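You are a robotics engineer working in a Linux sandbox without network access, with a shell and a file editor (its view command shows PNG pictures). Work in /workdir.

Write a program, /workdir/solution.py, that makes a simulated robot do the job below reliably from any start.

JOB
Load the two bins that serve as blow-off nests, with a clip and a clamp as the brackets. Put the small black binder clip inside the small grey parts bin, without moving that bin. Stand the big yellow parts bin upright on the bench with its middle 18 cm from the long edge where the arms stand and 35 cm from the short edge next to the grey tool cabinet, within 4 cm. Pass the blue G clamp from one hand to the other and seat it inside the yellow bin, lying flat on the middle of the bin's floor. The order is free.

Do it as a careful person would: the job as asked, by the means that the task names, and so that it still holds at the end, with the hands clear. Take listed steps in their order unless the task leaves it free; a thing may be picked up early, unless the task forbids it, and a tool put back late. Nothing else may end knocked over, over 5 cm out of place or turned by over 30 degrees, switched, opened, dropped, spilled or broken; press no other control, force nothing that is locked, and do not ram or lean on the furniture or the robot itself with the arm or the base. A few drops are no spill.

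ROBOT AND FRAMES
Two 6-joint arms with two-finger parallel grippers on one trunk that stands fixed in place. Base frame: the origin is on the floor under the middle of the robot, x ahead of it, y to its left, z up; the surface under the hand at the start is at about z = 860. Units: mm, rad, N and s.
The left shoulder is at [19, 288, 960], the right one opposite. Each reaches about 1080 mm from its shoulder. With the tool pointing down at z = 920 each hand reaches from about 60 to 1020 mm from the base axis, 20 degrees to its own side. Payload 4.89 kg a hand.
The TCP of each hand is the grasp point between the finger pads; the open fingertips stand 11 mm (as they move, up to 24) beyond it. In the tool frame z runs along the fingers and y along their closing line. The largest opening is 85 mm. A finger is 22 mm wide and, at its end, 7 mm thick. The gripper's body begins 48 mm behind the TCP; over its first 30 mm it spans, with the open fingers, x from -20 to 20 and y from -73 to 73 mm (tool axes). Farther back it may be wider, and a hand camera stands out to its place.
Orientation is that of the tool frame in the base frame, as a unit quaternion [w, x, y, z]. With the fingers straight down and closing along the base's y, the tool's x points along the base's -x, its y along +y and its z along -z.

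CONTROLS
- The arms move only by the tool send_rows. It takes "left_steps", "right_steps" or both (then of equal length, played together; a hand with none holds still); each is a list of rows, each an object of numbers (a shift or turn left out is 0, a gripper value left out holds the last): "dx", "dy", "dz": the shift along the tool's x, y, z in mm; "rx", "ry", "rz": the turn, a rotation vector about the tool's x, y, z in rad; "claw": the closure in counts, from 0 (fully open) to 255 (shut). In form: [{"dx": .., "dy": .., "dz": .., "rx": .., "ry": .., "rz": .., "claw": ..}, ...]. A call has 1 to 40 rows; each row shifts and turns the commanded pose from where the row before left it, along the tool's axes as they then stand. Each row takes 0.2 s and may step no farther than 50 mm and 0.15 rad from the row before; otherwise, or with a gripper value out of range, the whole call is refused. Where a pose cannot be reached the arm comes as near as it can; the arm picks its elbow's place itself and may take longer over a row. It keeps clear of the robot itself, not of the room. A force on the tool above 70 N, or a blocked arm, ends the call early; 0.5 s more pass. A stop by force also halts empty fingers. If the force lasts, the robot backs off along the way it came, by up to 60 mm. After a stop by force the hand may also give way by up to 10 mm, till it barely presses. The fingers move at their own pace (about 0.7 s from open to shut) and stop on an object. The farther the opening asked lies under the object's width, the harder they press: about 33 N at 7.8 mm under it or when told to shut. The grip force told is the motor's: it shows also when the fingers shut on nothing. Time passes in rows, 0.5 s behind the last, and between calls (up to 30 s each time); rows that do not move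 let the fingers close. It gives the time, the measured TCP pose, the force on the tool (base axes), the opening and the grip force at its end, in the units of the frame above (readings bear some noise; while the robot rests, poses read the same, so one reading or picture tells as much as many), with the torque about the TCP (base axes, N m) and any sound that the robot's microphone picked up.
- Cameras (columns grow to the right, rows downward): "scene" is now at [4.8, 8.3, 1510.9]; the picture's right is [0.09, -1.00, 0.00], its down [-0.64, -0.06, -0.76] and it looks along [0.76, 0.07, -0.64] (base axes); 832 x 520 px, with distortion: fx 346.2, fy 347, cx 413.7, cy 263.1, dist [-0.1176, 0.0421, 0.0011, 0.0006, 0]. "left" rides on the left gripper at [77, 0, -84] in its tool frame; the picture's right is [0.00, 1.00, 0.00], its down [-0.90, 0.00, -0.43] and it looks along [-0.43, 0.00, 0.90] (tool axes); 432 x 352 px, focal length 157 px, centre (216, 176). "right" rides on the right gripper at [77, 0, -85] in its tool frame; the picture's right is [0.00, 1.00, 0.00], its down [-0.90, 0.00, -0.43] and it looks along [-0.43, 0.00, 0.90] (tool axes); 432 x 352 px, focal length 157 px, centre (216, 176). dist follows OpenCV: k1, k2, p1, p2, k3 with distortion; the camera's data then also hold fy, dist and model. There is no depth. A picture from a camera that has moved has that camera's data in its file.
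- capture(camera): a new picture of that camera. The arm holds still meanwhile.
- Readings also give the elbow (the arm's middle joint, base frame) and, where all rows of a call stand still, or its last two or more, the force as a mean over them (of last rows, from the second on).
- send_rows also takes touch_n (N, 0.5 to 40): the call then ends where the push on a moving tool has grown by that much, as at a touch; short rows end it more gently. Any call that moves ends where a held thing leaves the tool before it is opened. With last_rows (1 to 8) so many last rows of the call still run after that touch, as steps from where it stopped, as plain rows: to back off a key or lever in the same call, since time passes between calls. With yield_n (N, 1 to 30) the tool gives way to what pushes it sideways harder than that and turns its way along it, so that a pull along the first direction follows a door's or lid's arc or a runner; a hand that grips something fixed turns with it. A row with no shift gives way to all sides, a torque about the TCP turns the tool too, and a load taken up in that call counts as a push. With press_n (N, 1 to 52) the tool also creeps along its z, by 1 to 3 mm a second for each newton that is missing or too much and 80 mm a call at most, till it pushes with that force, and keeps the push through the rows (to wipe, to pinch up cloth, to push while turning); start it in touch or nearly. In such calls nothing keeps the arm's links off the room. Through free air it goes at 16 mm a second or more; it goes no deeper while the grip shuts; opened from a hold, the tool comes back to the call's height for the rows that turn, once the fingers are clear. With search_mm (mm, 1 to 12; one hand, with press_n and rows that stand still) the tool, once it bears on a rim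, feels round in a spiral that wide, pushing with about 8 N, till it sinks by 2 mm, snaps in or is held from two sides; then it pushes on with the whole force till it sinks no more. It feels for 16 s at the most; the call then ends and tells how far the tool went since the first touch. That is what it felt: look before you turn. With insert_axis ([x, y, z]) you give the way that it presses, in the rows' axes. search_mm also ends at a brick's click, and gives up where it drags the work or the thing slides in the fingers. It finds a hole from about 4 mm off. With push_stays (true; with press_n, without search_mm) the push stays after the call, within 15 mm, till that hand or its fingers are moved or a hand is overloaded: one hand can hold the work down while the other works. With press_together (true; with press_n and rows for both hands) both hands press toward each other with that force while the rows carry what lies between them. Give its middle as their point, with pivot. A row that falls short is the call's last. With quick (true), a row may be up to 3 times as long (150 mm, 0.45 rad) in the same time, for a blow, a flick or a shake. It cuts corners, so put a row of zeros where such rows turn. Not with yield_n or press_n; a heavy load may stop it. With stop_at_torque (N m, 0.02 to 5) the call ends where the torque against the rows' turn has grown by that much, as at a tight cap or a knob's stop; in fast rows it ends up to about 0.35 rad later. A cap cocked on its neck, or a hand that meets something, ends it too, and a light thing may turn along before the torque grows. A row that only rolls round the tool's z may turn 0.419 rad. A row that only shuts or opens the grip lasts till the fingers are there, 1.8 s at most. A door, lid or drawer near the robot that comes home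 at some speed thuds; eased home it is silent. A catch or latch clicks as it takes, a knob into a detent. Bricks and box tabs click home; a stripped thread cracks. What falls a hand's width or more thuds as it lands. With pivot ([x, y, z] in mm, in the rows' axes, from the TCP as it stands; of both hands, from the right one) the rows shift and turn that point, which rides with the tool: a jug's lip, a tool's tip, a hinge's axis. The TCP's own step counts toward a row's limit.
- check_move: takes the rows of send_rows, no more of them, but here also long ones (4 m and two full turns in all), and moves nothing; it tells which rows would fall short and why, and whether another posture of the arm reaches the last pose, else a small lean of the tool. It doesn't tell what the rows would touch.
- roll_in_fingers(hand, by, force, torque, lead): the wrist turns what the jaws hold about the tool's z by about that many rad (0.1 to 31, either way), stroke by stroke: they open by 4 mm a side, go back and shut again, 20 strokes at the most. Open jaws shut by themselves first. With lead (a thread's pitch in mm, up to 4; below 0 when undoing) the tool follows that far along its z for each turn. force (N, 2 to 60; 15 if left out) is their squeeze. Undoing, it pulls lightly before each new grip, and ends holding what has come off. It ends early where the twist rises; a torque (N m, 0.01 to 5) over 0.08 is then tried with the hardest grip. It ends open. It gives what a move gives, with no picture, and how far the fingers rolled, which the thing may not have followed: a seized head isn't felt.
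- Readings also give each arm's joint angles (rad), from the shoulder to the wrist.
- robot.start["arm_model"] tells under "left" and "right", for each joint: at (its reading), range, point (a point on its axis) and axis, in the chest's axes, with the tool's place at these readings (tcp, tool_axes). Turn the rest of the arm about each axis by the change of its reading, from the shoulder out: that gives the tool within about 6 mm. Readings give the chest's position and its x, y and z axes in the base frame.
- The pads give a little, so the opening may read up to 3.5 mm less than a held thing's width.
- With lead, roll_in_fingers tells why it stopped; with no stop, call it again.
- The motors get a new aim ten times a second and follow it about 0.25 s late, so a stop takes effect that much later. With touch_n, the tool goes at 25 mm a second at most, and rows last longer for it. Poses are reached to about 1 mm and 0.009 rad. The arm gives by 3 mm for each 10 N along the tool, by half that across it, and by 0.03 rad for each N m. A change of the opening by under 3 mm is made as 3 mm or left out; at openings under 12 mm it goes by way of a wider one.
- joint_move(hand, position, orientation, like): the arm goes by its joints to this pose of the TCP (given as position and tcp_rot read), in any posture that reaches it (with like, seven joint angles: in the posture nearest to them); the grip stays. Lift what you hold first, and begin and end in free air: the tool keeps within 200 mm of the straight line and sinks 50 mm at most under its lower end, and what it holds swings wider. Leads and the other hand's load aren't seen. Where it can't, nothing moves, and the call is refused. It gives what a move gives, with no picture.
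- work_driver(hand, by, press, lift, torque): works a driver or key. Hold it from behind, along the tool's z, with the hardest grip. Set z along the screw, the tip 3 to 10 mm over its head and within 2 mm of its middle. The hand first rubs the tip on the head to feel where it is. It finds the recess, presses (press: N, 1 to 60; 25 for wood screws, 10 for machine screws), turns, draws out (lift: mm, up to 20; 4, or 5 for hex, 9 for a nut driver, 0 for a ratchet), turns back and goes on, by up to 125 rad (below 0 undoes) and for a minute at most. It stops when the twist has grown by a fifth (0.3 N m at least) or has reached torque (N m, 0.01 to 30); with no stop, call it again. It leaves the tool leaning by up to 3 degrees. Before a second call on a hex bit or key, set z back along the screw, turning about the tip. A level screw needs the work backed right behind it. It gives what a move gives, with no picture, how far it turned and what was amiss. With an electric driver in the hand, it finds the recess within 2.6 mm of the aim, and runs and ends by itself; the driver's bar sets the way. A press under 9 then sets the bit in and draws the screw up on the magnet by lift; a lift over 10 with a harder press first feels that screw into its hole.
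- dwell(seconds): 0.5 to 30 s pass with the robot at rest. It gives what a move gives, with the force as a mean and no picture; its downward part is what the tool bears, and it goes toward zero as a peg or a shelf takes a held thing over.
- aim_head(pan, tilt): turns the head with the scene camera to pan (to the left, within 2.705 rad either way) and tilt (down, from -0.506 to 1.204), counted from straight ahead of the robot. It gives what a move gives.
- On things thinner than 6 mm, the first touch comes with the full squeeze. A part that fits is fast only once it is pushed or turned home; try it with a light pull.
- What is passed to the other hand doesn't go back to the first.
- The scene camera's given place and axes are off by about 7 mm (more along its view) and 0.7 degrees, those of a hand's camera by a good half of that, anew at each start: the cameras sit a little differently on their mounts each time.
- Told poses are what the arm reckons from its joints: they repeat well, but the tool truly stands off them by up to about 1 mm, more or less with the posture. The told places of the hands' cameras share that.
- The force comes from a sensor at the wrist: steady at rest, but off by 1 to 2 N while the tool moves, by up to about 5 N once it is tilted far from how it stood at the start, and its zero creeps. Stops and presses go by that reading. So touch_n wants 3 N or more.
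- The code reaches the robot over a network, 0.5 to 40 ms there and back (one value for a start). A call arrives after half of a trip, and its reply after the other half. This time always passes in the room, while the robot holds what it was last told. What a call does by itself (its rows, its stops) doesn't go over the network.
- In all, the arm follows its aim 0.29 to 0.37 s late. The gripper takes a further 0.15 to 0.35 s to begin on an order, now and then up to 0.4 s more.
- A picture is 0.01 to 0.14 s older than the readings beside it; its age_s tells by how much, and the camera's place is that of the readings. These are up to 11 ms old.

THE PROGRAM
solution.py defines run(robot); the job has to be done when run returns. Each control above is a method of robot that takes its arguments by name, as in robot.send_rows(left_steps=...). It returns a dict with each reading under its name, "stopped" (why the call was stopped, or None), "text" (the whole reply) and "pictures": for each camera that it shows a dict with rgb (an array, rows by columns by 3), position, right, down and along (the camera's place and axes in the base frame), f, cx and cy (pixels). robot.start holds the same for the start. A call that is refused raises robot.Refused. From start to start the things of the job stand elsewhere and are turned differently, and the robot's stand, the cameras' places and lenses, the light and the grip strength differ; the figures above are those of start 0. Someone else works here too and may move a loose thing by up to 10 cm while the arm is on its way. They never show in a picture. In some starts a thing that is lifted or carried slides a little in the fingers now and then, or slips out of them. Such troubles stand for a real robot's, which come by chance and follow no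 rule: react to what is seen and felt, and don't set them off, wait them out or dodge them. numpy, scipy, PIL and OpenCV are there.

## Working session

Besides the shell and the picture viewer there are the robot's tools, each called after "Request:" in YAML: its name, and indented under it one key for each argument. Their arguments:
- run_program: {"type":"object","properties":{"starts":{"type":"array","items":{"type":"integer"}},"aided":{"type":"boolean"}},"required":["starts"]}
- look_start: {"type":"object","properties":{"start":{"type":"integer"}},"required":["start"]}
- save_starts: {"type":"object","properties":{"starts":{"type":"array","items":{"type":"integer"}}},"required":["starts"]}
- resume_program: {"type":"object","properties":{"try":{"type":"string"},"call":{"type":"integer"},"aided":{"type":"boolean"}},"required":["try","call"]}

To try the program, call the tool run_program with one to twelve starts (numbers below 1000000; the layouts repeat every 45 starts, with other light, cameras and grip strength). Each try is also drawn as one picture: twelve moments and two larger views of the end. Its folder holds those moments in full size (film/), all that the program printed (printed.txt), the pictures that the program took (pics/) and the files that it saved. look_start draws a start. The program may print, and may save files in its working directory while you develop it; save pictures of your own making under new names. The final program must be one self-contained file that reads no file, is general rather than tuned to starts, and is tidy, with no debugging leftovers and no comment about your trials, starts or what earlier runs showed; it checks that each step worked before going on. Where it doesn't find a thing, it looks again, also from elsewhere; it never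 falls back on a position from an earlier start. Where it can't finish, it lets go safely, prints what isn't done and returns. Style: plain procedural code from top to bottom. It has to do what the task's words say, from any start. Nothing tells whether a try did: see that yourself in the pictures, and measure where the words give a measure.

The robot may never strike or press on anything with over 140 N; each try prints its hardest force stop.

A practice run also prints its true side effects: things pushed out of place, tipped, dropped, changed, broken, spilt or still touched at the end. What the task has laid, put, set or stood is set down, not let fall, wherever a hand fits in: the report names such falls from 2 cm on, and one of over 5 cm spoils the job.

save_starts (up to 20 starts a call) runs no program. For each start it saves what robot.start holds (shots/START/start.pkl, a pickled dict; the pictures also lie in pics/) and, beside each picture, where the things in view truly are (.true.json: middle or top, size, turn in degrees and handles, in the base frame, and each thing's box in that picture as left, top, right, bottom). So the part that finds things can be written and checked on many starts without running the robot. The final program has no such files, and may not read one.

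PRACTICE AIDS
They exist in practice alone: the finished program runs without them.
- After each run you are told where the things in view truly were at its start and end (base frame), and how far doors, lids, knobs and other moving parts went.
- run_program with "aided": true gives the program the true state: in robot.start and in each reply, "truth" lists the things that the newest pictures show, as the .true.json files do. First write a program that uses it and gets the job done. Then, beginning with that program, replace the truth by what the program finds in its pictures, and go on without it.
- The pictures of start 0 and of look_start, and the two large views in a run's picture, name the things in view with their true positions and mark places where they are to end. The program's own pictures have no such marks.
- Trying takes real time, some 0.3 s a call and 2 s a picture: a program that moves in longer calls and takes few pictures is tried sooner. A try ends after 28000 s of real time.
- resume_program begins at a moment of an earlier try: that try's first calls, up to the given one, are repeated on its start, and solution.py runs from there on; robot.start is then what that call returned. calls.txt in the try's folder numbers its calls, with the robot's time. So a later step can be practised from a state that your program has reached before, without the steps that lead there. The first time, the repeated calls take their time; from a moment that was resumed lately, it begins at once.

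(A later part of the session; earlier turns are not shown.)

View /workdir/v/m1.png

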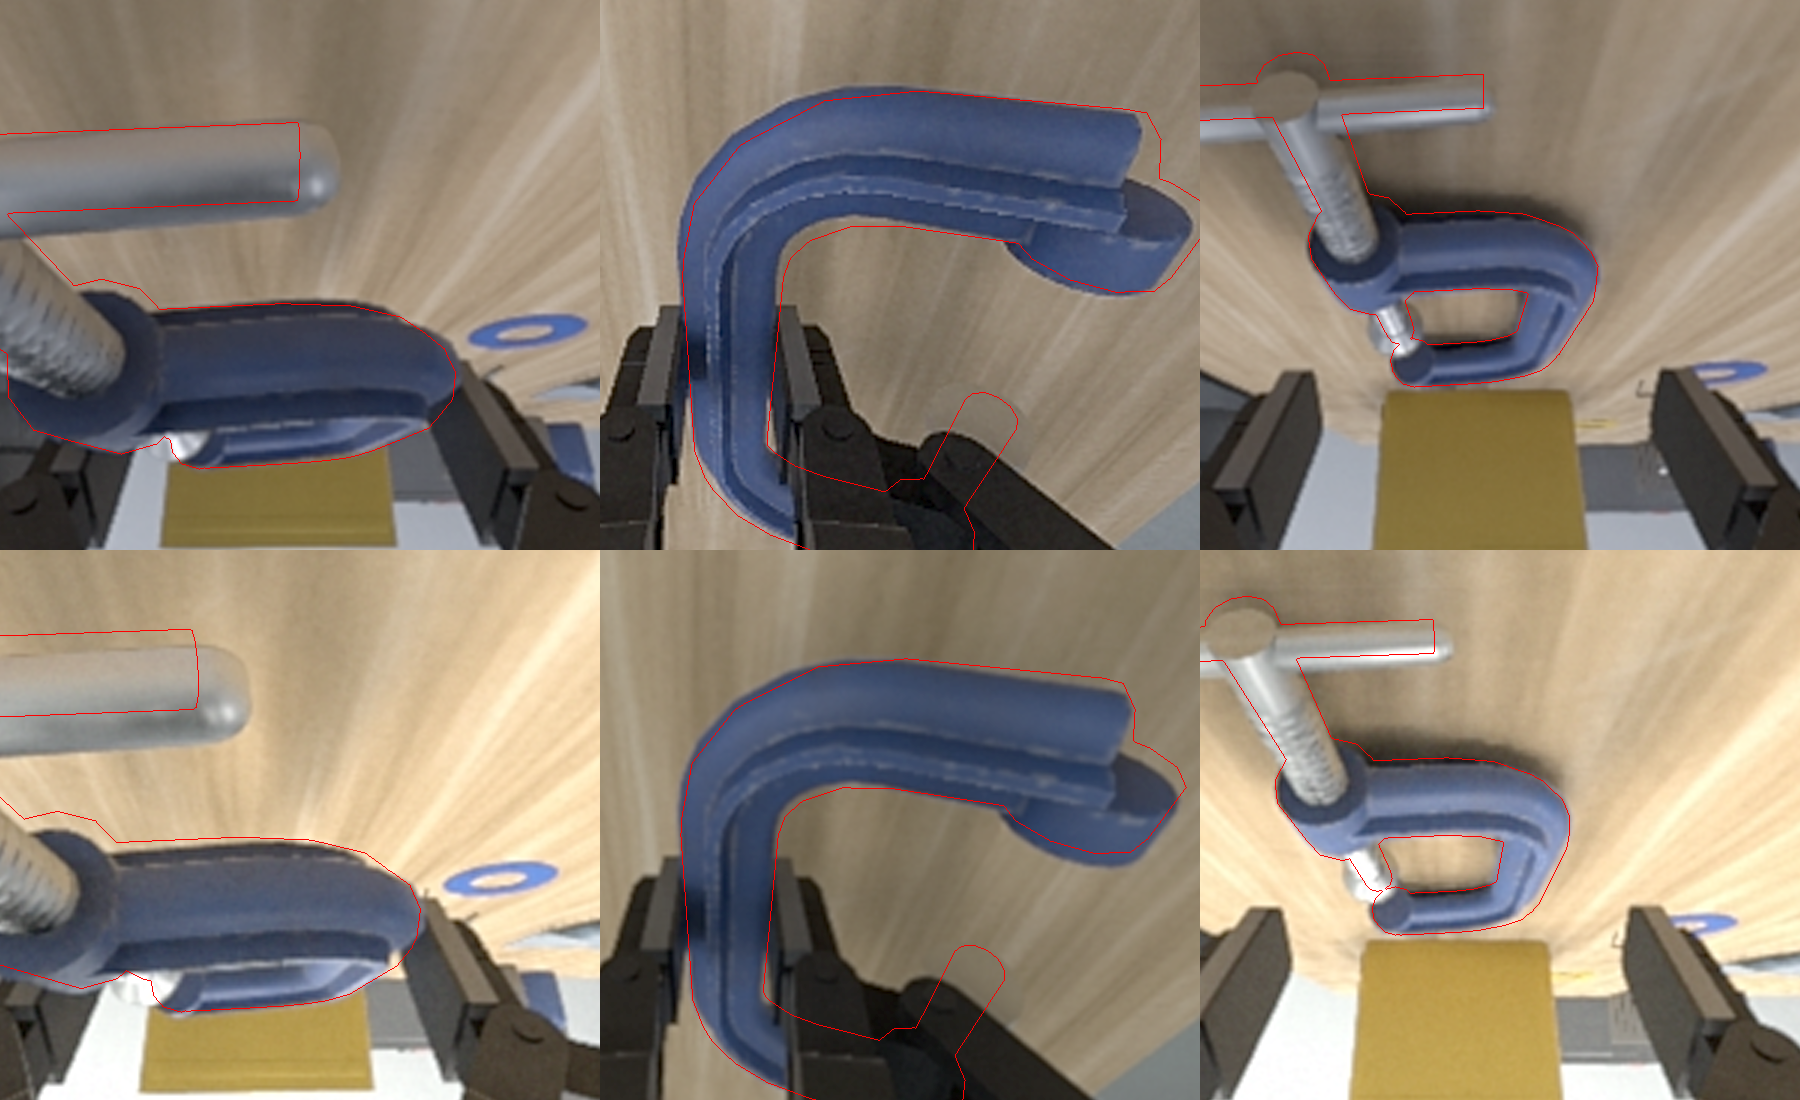

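```bash
cd /workdir && ls && cat mot.py
```

```text
E.pkl
M008.pkl
base.py
cal.py
cal2.py
chk.py
clear.py
e1.py
e2.py
e3.py
exp.py
geo.py
lib.py
mont.py
mot.py
pics
runs
sh.py
shots
shp.py
solution.py
st1.py
start0
t1.py
t2.py
t3.py
tools_list.py
v
vis.py
vis0.py
import itertools

import numpy as np
import cv2
from scipy.spatial.transform import Rotation
from scipy.optimize import least_squares, minimize

BENCH = 860.0
DOWN = np.diag([-1.0, 1.0, -1.0, 1.0])
SHOULDER = {"left": np.array([60.0, 420.0]), "right": np.array([60.0, -420.0])}
now = {}


def shift(x=0.0, y=0.0, z=0.0):
    T = np.eye(4)
    T[:3, 3] = x, y, z
    return T


def spin(vector):
    T = np.eye(4)
    T[:3, :3] = Rotation.from_rotvec(vector).as_matrix()
    return T


def turn(axis, degrees):
    return spin(np.radians(degrees) * np.eye(3)["xyz".index(axis)])


def flat(x, y, yaw, z=BENCH):
    return shift(x, y, z) @ turn("z", yaw)


def apply(T, points):
    return np.asarray(points, float) @ T[:3, :3].T + T[:3, 3]


def wrap(degrees):
    return (degrees + 180.0) % 360.0 - 180.0


def heading(T):
    return np.degrees(np.arctan2(T[1, 0], T[0, 0]))


inv = np.linalg.inv


def tool(hand):
    w, x, y, z = now[hand + "_tcp_rot"]
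    T = shift(*now[hand + "_position"])
    T[:3, :3] = Rotation.from_quat([x, y, z, w]).as_matrix()
    return T


def width(hand):
    return now[hand + "_gripper_width"]


def tip(opening):
    return np.sqrt(57.5 ** 2 - (opening / 2 - 5.65) ** 2) - 33.0


def claw(opening):
    return int(np.clip(round(254 - opening / 0.338), 0, 255)) if opening > 0 else 255


def arm_yaw(hand, T):
    d = T[:2, 3] - 250 * T[:2, 2] - SHOULDER[hand]
    side = np.arcsin(min(0.9, 133 / np.hypot(*d)))
    return np.degrees(np.arctan2(d[1], d[0]) + (side if hand == "left" else -side))


def lean_and_yaw(hand, T):
    axis = np.cross([0, 0, -1.0], T[:3, 2])
    lean = axis / np.sinc(np.arccos(np.clip(-T[2, 2], -1, 1)) / np.pi)
    middle = arm_yaw(hand, T)
    return lean, middle + wrap(heading(spin(-lean) @ T @ DOWN) - middle)


def line(hand, a, b, step, about=(0, 0, 0)):
    (lean_a, yaw_a), (lean_b, yaw_b) = lean_and_yaw(hand, a), lean_and_yaw(hand, b)
    from_, to = apply(a, about), apply(b, about)
    angle = np.linalg.norm(lean_b - lean_a) + np.radians(abs(yaw_b - yaw_a))
    size = max((np.linalg.norm(to - from_) + angle * np.linalg.norm(about)) / step, angle / min(0.14, step / 200))
    n = int(np.ceil(size)) + (2 if size > 1 else 0) or 1
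    pace = np.minimum(np.minimum(np.arange(1, n + 1), np.arange(n, 0, -1)) / 3, 1)
    poses = []
    for k in np.cumsum(pace) / pace.sum():
        T = spin(lean_a + k * (lean_b - lean_a)) @ turn("z", yaw_a + k * (yaw_b - yaw_a)) @ DOWN
        poses.append(shift(*(from_ + k * (to - from_))) @ T @ shift(*-np.array(about)))
    return poses


def rows_through(start, poses):
    rows = []
    for T in poses:
        D = inv(start) @ T
        values = [*D[:3, 3], *Rotation.from_matrix(D[:3, :3]).as_rotvec()]
        rows.append(dict(zip(("dx", "dy", "dz", "rx", "ry", "rz"), map(float, values))))
        start = T
    return rows


def send(robot, hand, rows, **options):
    now.update(robot.send_rows(**{hand + "_steps": rows}, **options))
    return not now["stopped"]


def move(robot, hand, target, step=45.0, opening=None, about=(0, 0, 0), **options):
    rows = rows_through(tool(hand), line(hand, tool(hand), target, step, about))
    if opening is not None:
        rows[0]["claw"] = claw(opening)
    return all(send(robot, hand, rows[i:i + 40], **options) for i in range(0, len(rows), 40))


def fingers(robot, hand, opening):
    send(robot, hand, [{"claw": claw(opening)}, {}, {}])
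    return width(hand)
```

```bash
cd /workdir && cat shp.py && cat vis.py
```

```text
# ---------------------------------------------------------------- shapes of the things and of the hand

def block(x0, x1, y0, y1, z0, z1):
    return np.array([(x, y, z) for x in (x0, x1) for y in (y0, y1) for z in (z0, z1)], float)


def tube(path, radius):
    """Convex pieces of a round bar along a level-ish path."""
    path = np.array(path, float)
    along = np.gradient(path, axis=0)
    across = np.cross([0, 0, 1], along) / np.hypot(along[:, :1], along[:, 1:2])
    angles = np.arange(12)[:, None] * np.pi / 6
    rings = [p + radius * (np.cos(angles) * a + np.sin(angles) * [0, 0, 1]) for p, a in zip(path, across)]
    return [np.vstack(pair) for pair in zip(rings, rings[1:])]


def bin_shape(colour, x, y, top, front, lip, wing):
    """A bin with its low front wall toward -y: half sizes at the rim, heights, rear lip and front wings."""
    slabs = [block(-x, x, -y, -y + 2.5, 0, front), block(-x, x, y - lip, y, 0, top)]
    for s in (-1, 1):
        slabs += [block(s * x, s * (x - 2.5), -y, y, 0, top), block(s * x, s * (x - wing), -y, -y + 2.5, 0, top)]
    slabs.append(block(-x, x, -y, y, 0, 2.5))
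    for slab in slabs:
        slab[:, :2] *= 1 - 0.034 * (top - slab[:, 2:]) / np.array([x, y])
    return {"parts": {colour: slabs}, "top": top, "rest": np.eye(4), "odds": 1}


def clamp_shape(rest):
    bend = np.radians(np.linspace(0, 90, 5))
    path = [(-36.5, -14), *zip(-7.5 - 29 * np.cos(bend), 10 + 29 * np.sin(bend)),
            *zip(57.5 + 29 * np.sin(bend), 10 + 29 * np.cos(bend)), (86.5, -18)]
    frame = tube([(x, y, 12.4 - 0.044 * y) for x, y in path], 10.7)
    frame += tube([(-47.5, -20, 13.3), (-25, -20, 13.3)], 13) + tube([(75, -20, 13.3), (85, -20, 13.3)], 11)
    screw = tube([(-97, -20, 13.3), (-50, -20, 13.3)], 5.5) + tube([(-23, -20, 13.3), (29, -20, 13.3)], 5.5)
    screw += tube([(-92.5, -49.5, 14.6), (-92.5, 10, 12)], 2.7)
    return {"parts": {"blue": [apply(rest, p) for p in frame], "steel": [apply(rest, p) for p in screw]},
            "top": 27, "rest": rest, "odds": 1}


def clip_shape(rest, odds):
    body = np.array([(x, y, z) for x in (-16, 16) for y, z in ((-11, 0), (-10, 17), (10, 9), (10, 2))], float)
    wires = [block(x - 0.7, x + 0.7, 12, 36, 5, 8) for x in (-6, 6)]
    return {"parts": {"black": [apply(rest, body)], "steel": [apply(rest, w) for w in wires]},
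            "top": apply(rest, np.vstack([body, *wires]))[:, 2].max(), "rest": rest, "odds": odds}


MIRROR = np.diag([1.0, -1.0, 1.0, 1.0])
SHAPES = {
    "yellow bin": [bin_shape("yellow", 75, 117.5, 125, 69, 12.5, 11)],
    "grey bin": [bin_shape("grey", 50, 80, 75, 42, 13, 9)],
    "clamp": [clamp_shape(np.eye(4)), clamp_shape(MIRROR)],
    "clip": [clip_shape(np.eye(4), 1), clip_shape(shift(0, 8.5, 11) @ turn("x", 90), 0.9),
             clip_shape(shift(-8.5, 0, 16) @ turn("y", 90), 0.85)],
}


def hand_pieces(opening):
    """Convex pieces of a gripper in its tool frame; the last three are its body and its camera's boxes."""
    half, end, knuckle = opening / 2, tip(opening), 62 + 0.14 * opening
    pieces = []
    for s in (-1, 1):
        pieces.append(block(-11, 11, s * half, s * (half + 7), end, end - 37))
        root = block(-14, 14, s * half, s * (half + 30), end - 44, end - 48)
        pieces.append(np.vstack([root, block(-11, 11, s * half, s * (half + 9), end - 22, end - 37)]))
        pieces.append(np.vstack([root, block(-20, 20, s * 7, s * knuckle, -64, -78)]))
    body = [(38 * np.cos(a), 42 * np.sin(a), z) for a in np.arange(12) * np.pi / 6 for z in (-76, -200)]
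    return pieces + [block(-20, 20, -42, 42, -50, -78), np.array(body), block(-56, -30, -16, 16, -82, -122), block(55, 104, -17, 17, -82, -118)]


def solid(shape):
    return sum(shape["parts"].values(), [])


# ---------------------------------------------------------------- pictures and what they show

FINE = 3
mounts = {"left": np.zeros(7), "right": np.zeros(7)}
wood = {}
world = {}


def camera_of(picture, error=None):
    """Pose and focal length of a picture's camera, corrected for how it truly sits on its mount."""
    error = mounts[picture["hand"]] if error is None else error
    T = np.eye(4)
    T[:3] = np.array([picture[k] for k in ("right", "down", "along", "position")]).T
    return T @ shift(*error[:3]) @ spin(error[3:6]), picture["f"] * (1 + error[6])


def project(picture, points, camera=None):
    T, f = camera or camera_of(picture)
    local = (np.asarray(points, float) - T[:3, 3]) @ T[:3, :3]
    return f * local[..., :2] / np.maximum(local[..., 2:], 5.0) + [picture["cx"] - 0.5, picture["cy"] - 0.5]


def on_level(picture, pixels, z, camera=None):
    T, f = camera or camera_of(picture)
    rays = (np.asarray(pixels, float) - [picture["cx"] - 0.5, picture["cy"] - 0.5]) / f @ T[:3, :2].T + T[:3, 2]
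    return T[:3, 3] + rays * (z - T[2, 3]) / np.minimum(rays[..., 2:], -1e-3)


def bench_grid(x0, x1, y0, y1, step):
    return np.stack(np.meshgrid(np.arange(x0, x1, step), np.arange(y0, y1, step), BENCH, indexing="ij"), -1)[:, :, 0]


def look_up(picture, image, points):
    pixels = project(picture, points).astype(np.float32)
    return cv2.remap(image.astype(np.float32), pixels[..., 0], pixels[..., 1], cv2.INTER_LINEAR)


def outline(picture, pieces, T, camera=None, scale=1):
    """The mask of what convex pieces cover in a picture enlarged by scale, and the window that it fills."""
    pixels = (project(picture, apply(T, np.vstack(pieces)), camera) + 0.5) * scale - 0.5
    size = np.array(picture["rgb"].shape[1::-1]) * scale
    low, high = np.clip(pixels.min(0) - 1, 0, size - 1).astype(int), np.clip(pixels.max(0) + 2, 1, size).astype(int)
    mask = np.zeros((high - low)[::-1], np.uint8)
    corners = np.round(np.clip(pixels - low, -3e4, 3e4) * 16).astype(np.int32)
    for piece in np.split(corners, np.cumsum([len(p) for p in pieces[:-1]], dtype=int)):
        cv2.fillConvexPoly(mask, cv2.convexHull(piece), 1, cv2.LINE_8, 4)
    return mask, np.s_[low[1]:high[1], low[0]:high[0]]


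def cover(picture, pieces, T, grow=0):
    image = np.zeros(picture["rgb"].shape[:2], np.uint8)
    mask, window = outline(picture, pieces, T)
    image[window] = mask
    return cv2.dilate(image, np.ones((2 * grow + 1,) * 2, np.uint8)) > 0


def hands_in(picture):
    """Where the robot's own grippers hide the view."""
    hidden = np.zeros(picture["rgb"].shape[:2], bool)
    for hand, (T, opening) in picture["hands"].items():
        pieces = hand_pieces(opening)
        if hand == picture["hand"]:
            hidden |= cover(picture, pieces[:-3], T, 4)
        elif (apply(inv(camera_of(picture)[0]) @ T, np.vstack(pieces))[:, 2] > 10).all():
            hidden |= cover(picture, pieces, T, 3)
    return hidden


def tint_and_light(picture):
    """Blueness and brightness of each pixel, in logarithms and counted from those of the bench's wood."""
    smooth = cv2.GaussianBlur(picture["rgb"].astype(np.float32), (0, 0), 0.7) + 6
    tint0, light0 = wood.get(picture["hand"], (0, 0))
    tint = np.log(smooth[..., 2] / smooth[..., 0]) - tint0
    return np.where(smooth[..., 0] > 250, np.minimum(tint, 0), tint), np.log(smooth.sum(2)) - light0


def vote(value, limit, softness):
    return np.clip((value - limit) / softness, -1, 1)


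def wood_votes(picture):
    """For each pixel 1 on bare wood, -1 on something else, 0 where the view is hidden."""
    tint, light = tint_and_light(picture)
    votes = np.minimum(vote(-tint, -0.2, 0.08), vote(light, -0.9, 0.2))
    return votes * ((tint > -0.2) & ~hands_in(picture))


def colour_votes(picture, name):
    """For each colour of a thing: 1 on pixels of that colour, -1 on others, 0 where nothing can be told."""
    tint, light = tint_and_light(picture)
    hidden = hands_in(picture)
    yellow, blue = vote(-tint, 0.3, 0.15), vote(tint, 0.6, 0.15)
    if name == "yellow bin":
        return {"yellow": np.where(hidden, 0, yellow)}
    pixels = np.dstack(np.indices(tint.shape)[::-1])
    spots = apply(inv(world["bench"]), on_level(picture, pixels, BENCH))
    plain = ~hidden & (spots[..., :2].min(2) > 3) & (spots[..., 0] < 740)
    grey = np.minimum(vote(tint, 0.14, 0.07), -vote(tint, 0.65, 0.1))
    dark = vote(-light, 0.75, 0.2)
    if name == "clamp":
        return {"blue": np.where(hidden, np.maximum(blue, 0), blue), "steel": np.maximum(grey, dark) * plain}
    for other in set(world) - {"bench", "clip", name}:
        plain &= ~cover(picture, solid(world[other][0]), world[other][1], 3)
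    dull = np.maximum(grey, np.minimum(dark, -blue)) * plain * (yellow < 0)
    if name == "grey bin":
        return {"grey": dull}
    return {"black": dull, "steel": np.maximum(dull, vote(light, 0.2, 0.1) * plain)}


def calibrate(pictures):
    """Find how a hand's camera sits on its mount, from the wood grain seen in pictures from several places."""
    hand = pictures[0]["hand"]
    samples = []
    for picture in pictures:
        images = (~hands_in(picture) & (picture["rgb"][..., 0] < 245), *tint_and_light(picture))
        clear, tint, light = (look_up(picture, i, bench_grid(420, 660, -100, 550, 5)) for i in images)
        samples.append(np.c_[tint[clear > 0.9], light[clear > 0.9]])
    samples = np.vstack(samples)
    counts, edges = np.histogram(samples[:, 0], np.arange(-0.8, -0.15, 0.04))
    wood[hand] = np.median(samples[abs(samples[:, 0] - edges[counts.argmax()] - 0.02) < 0.1], axis=0)

    step, half = 1.5, 16
    grid = bench_grid(270, 900, *((0, 700) if hand == "left" else (-400, 300)), step)
    for reach in (18, 5, 3):
        views = []
        for picture in pictures:
            bare = (look_up(picture, wood_votes(picture), grid) > 0.5).astype(np.float32)
            grain = look_up(picture, tint_and_light(picture)[1], grid)
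            grain -= cv2.GaussianBlur(grain * bare, (0, 0), 5) / (cv2.GaussianBlur(bare, (0, 0), 5) + 1e-3)
            views.append((picture, grain * bare, cv2.erode(bare, np.ones((2 * half + 5,) * 2)) > 0))
        matches = []
        for (first, grain_a, bare_a), (second, grain_b, bare_b) in itertools.combinations(views, 2):
            found = []
            edge = half + reach
            for i, j in edge + half * np.argwhere((bare_a & bare_b)[edge:-edge - 1:half, edge:-edge - 1:half]):
                fits = cv2.matchTemplate(grain_b[i - edge:i + edge + 1, j - edge:j + edge + 1],
                                         grain_a[i - half:i + half + 1, j - half:j + half + 1], cv2.TM_CCOEFF_NORMED)
                u, v = np.unravel_index(fits.argmax(), fits.shape)
                if fits[u, v] < 0.7 or not (0 < u < 2 * reach and 0 < v < 2 * reach):
                    continue
                peak = fits[u - 1:u + 2, v - 1:v + 2].astype(float)
                slope = np.array([peak[2, 1] - peak[0, 1], peak[1, 2] - peak[1, 0]]) / 2
                mixed = (peak[0, 2] + peak[2, 0] - peak[0, 0] - peak[2, 2]) / 4
                bend = np.array([[2 * peak[1, 1] - peak[2, 1] - peak[0, 1], mixed],
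                                 [mixed, 2 * peak[1, 1] - peak[1, 2] - peak[1, 0]]])
                if np.linalg.eigvalsh(bend)[0] > 1e-4:
                    offset = np.clip(np.linalg.solve(bend, slope), -1, 1) + [u - reach, v - reach]
                    found.append((project(first, grid[i, j]), project(second, grid[i, j] + [*offset * step, 0]),
                                  np.linalg.cholesky(bend / np.trace(bend)).T))
            if found:
                matches.append((first, second, *map(np.array, zip(*found))))

        spread = np.array([5, 5, 5, 0.008, 0.008, 0.008, 0.015])

        def misfit(error):
            gaps = [error / spread * 0.3]
            for first, second, pixels_a, pixels_b, weights in matches:
                gap = (on_level(first, pixels_a, BENCH, camera_of(first, error))
                       - on_level(second, pixels_b, BENCH, camera_of(second, error)))
                gaps.append(np.einsum("nij,nj->ni", weights, gap[:, :2]).ravel())
            return np.concatenate(gaps)

        for scale in (4, 0.7):
            result = least_squares(misfit, mounts[hand], loss="cauchy", f_scale=scale, x_scale=spread)
            mounts[hand] = result.x
    return len(result.fun), np.median(abs(result.fun)), np.linalg.inv(result.jac.T@result.jac)


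def climb(score, steps, fineness=0.03):
    """The offsets, within a few steps of zero, that give the highest score; and that score."""
    steps = np.array(steps, float)
    simplex = np.vstack([np.zeros(len(steps)), np.eye(len(steps))])
    result = minimize(lambda v: -score(v * steps), simplex[0], method="Nelder-Mead",
                      options={"initial_simplex": simplex, "xatol": fineness, "fatol": np.inf})
    return result.x * steps, -result.fun


def find_bench(pictures):
    """The frame of the bench's near right corner, x across the bench and y along its long edge."""
    grid = bench_grid(150, 900, -600, 650, 3)
    seen = np.array([look_up(picture, wood_votes(picture), grid) for picture in pictures])
    votes = np.where(seen.max(0) > 0.5, 1, 0.5 * seen.min(0))
    beyond = votes[::-1, ::-1].cumsum(0).cumsum(1)[::-1, ::-1]
    corner = shift(*grid[np.unravel_index(beyond.argmax(), beyond.shape)])
    offsets, _ = climb(lambda v: np.sum(votes * vote(apply(inv(corner @ flat(*v, 0)), grid)[..., :2].min(2), 0, 3)),
                       (8, 8, 2))
    return corner @ flat(*offsets, 0)


def views_of(name, pictures):
    views = []
    for picture in pictures:
        votes = colour_votes(picture, name)
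        fine = {c: cv2.resize(v.astype(np.float32), None, fx=FINE, fy=FINE) for c, v in votes.items()}
        views.append((picture, camera_of(picture), votes, fine))
    return views


def agreement(views, shape, T):
    """The votes for a shape standing at T."""
    total = 0.0
    for picture, camera, _, fine in views:
        for colour, pieces in shape["parts"].items():
            mask, window = outline(picture, pieces, T, camera, FINE)
            total += cv2.mean(fine[colour][window], mask)[0] * cv2.countNonZero(mask)
    return total / FINE ** 2


def quality(views, shape, T):
    """Near 1 if a picture shows most of the shape at T, and the pictures show its colour there but not around it."""
    colour, pieces = next(iter(shape["parts"].items()))
    inner, outer, shown = [], [], 0
    for picture, camera, votes, _ in views:
        inside = cover(picture, pieces, T)
        ring = int(np.clip(25 * picture["f"] / np.linalg.norm(camera[0][:3, 3] - T[:3, 3]), 5, 20))
        around = cover(picture, pieces, T, ring) & ~cover(picture, solid(shape), T, 2)
        inner.append(votes[colour][inside])
        outer.append(votes[colour][around])
        in_frame = np.mean((abs(project(picture, apply(T, np.vstack(pieces))) / [picture["cx"], picture["cy"]] - 1) < 1).all(1))
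        shown = max(shown, in_frame * np.count_nonzero(inner[-1]) / max(30, inside.sum()))
    inner, outer = np.concatenate(inner), np.concatenate(outer)
    contrast = inner.sum() / (abs(inner).sum() + 1) - outer.sum() / (abs(outer).sum() + 1)
    return contrast / 2 * min(1, shown / 0.5)


def places_like(views, shape):
    """The places on the bench where a picture shows a patch of the shape's colour and about its size."""
    colour, pieces = next(iter(shape["parts"].items()))
    places = []
    for picture, camera, votes, _ in views:
        patches = cv2.morphologyEx((votes[colour] > 0).astype(np.uint8), cv2.MORPH_OPEN, np.ones((3, 3)))
        _, _, stats, centres = cv2.connectedComponentsWithStats(patches)
        for area, centre in zip(stats[1:, cv2.CC_STAT_AREA], centres[1:]):
            place = on_level(picture, centre, BENCH + min(0.6 * shape["top"], 80))
            x, y, _ = apply(inv(world["bench"]), place)
            if area > 20 and -20 < x < 700 and -20 < y < 1000:
                share = area / max(1, outline(picture, pieces, flat(*place[:2], 0), camera)[0].sum())
                if 0.25 < share < 2.5:
                    places.append((abs(np.log(share)), place))
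    distinct = []
    for _, place in sorted(places, key=lambda entry: entry[0]):
        if all(np.linalg.norm(place - other) > 15 + 0.3 * shape["top"] for other in distinct):
            distinct.append(place)
    return distinct[:8]


def settle(views, shape, T, step, fineness):
    offsets, score = climb(lambda v: agreement(views, shape, T @ flat(*v, 0)), (step, step, 6), fineness)
    return score * shape["odds"], shape, T @ flat(*offsets, 0)


def find(name, pictures, level=BENCH):
    """Look for a thing at rest in these pictures; if it is there, note its shape and pose in world."""
    views = views_of(name, pictures)
    shapes = SHAPES[name]
    step = 4 + shapes[0]["top"] / 10
    groups = []
    for place in places_like(views, shapes[0]):
        guesses = []
        for shape in shapes:
            middle = np.vstack(next(iter(shape["parts"].values()))).mean(0) * [1, 1, 0]
            ring = [flat(*place[:2], yaw, level) @ shift(*-middle) for yaw in range(0, 360, 20)]
            scores = np.array([agreement(views, shape, T) for T in ring])
            peaks = np.flatnonzero((scores >= np.roll(scores, 1)) & (scores > np.roll(scores, -1)))
            guesses += [(shape, ring[i]) for i in peaks[np.argsort(-scores[peaks])][:2]]
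        groups.append(guesses)
    if name in world:
        shape, T = world[name]
        groups.append([(shape, flat(T[0, 3], T[1, 3], heading(T), level))])
    fits = []
    for guesses in filter(None, groups):
        rough = sorted((settle(views, *guess, step, 0.15) for guess in guesses), key=lambda fit: -fit[0])
        if quality(views, *rough[0][1:]) > 0.4:
            score, shape, T = max((settle(views, shape, T @ turn("z", yaw), step / 3, 0.03)
                                   for _, shape, T in rough[:2] for yaw in (0, 180)), key=lambda fit: fit[0])
            fits.append((quality(views, shape, T) * score / (abs(score) + 50), shape, T))
    rank, shape, T = max(fits, key=lambda fit: fit[0], default=(0, None, None))
    DEBUG[name]=[(round(float(f[0]),2),*np.round(f[2][:2,3]).astype(int).tolist()) for f in sorted(fits,key=lambda f:-f[0])][:4]
    if rank > 0.55:
        world[name] = shape, T
    return rank > 0.55
DEBUG={}
```

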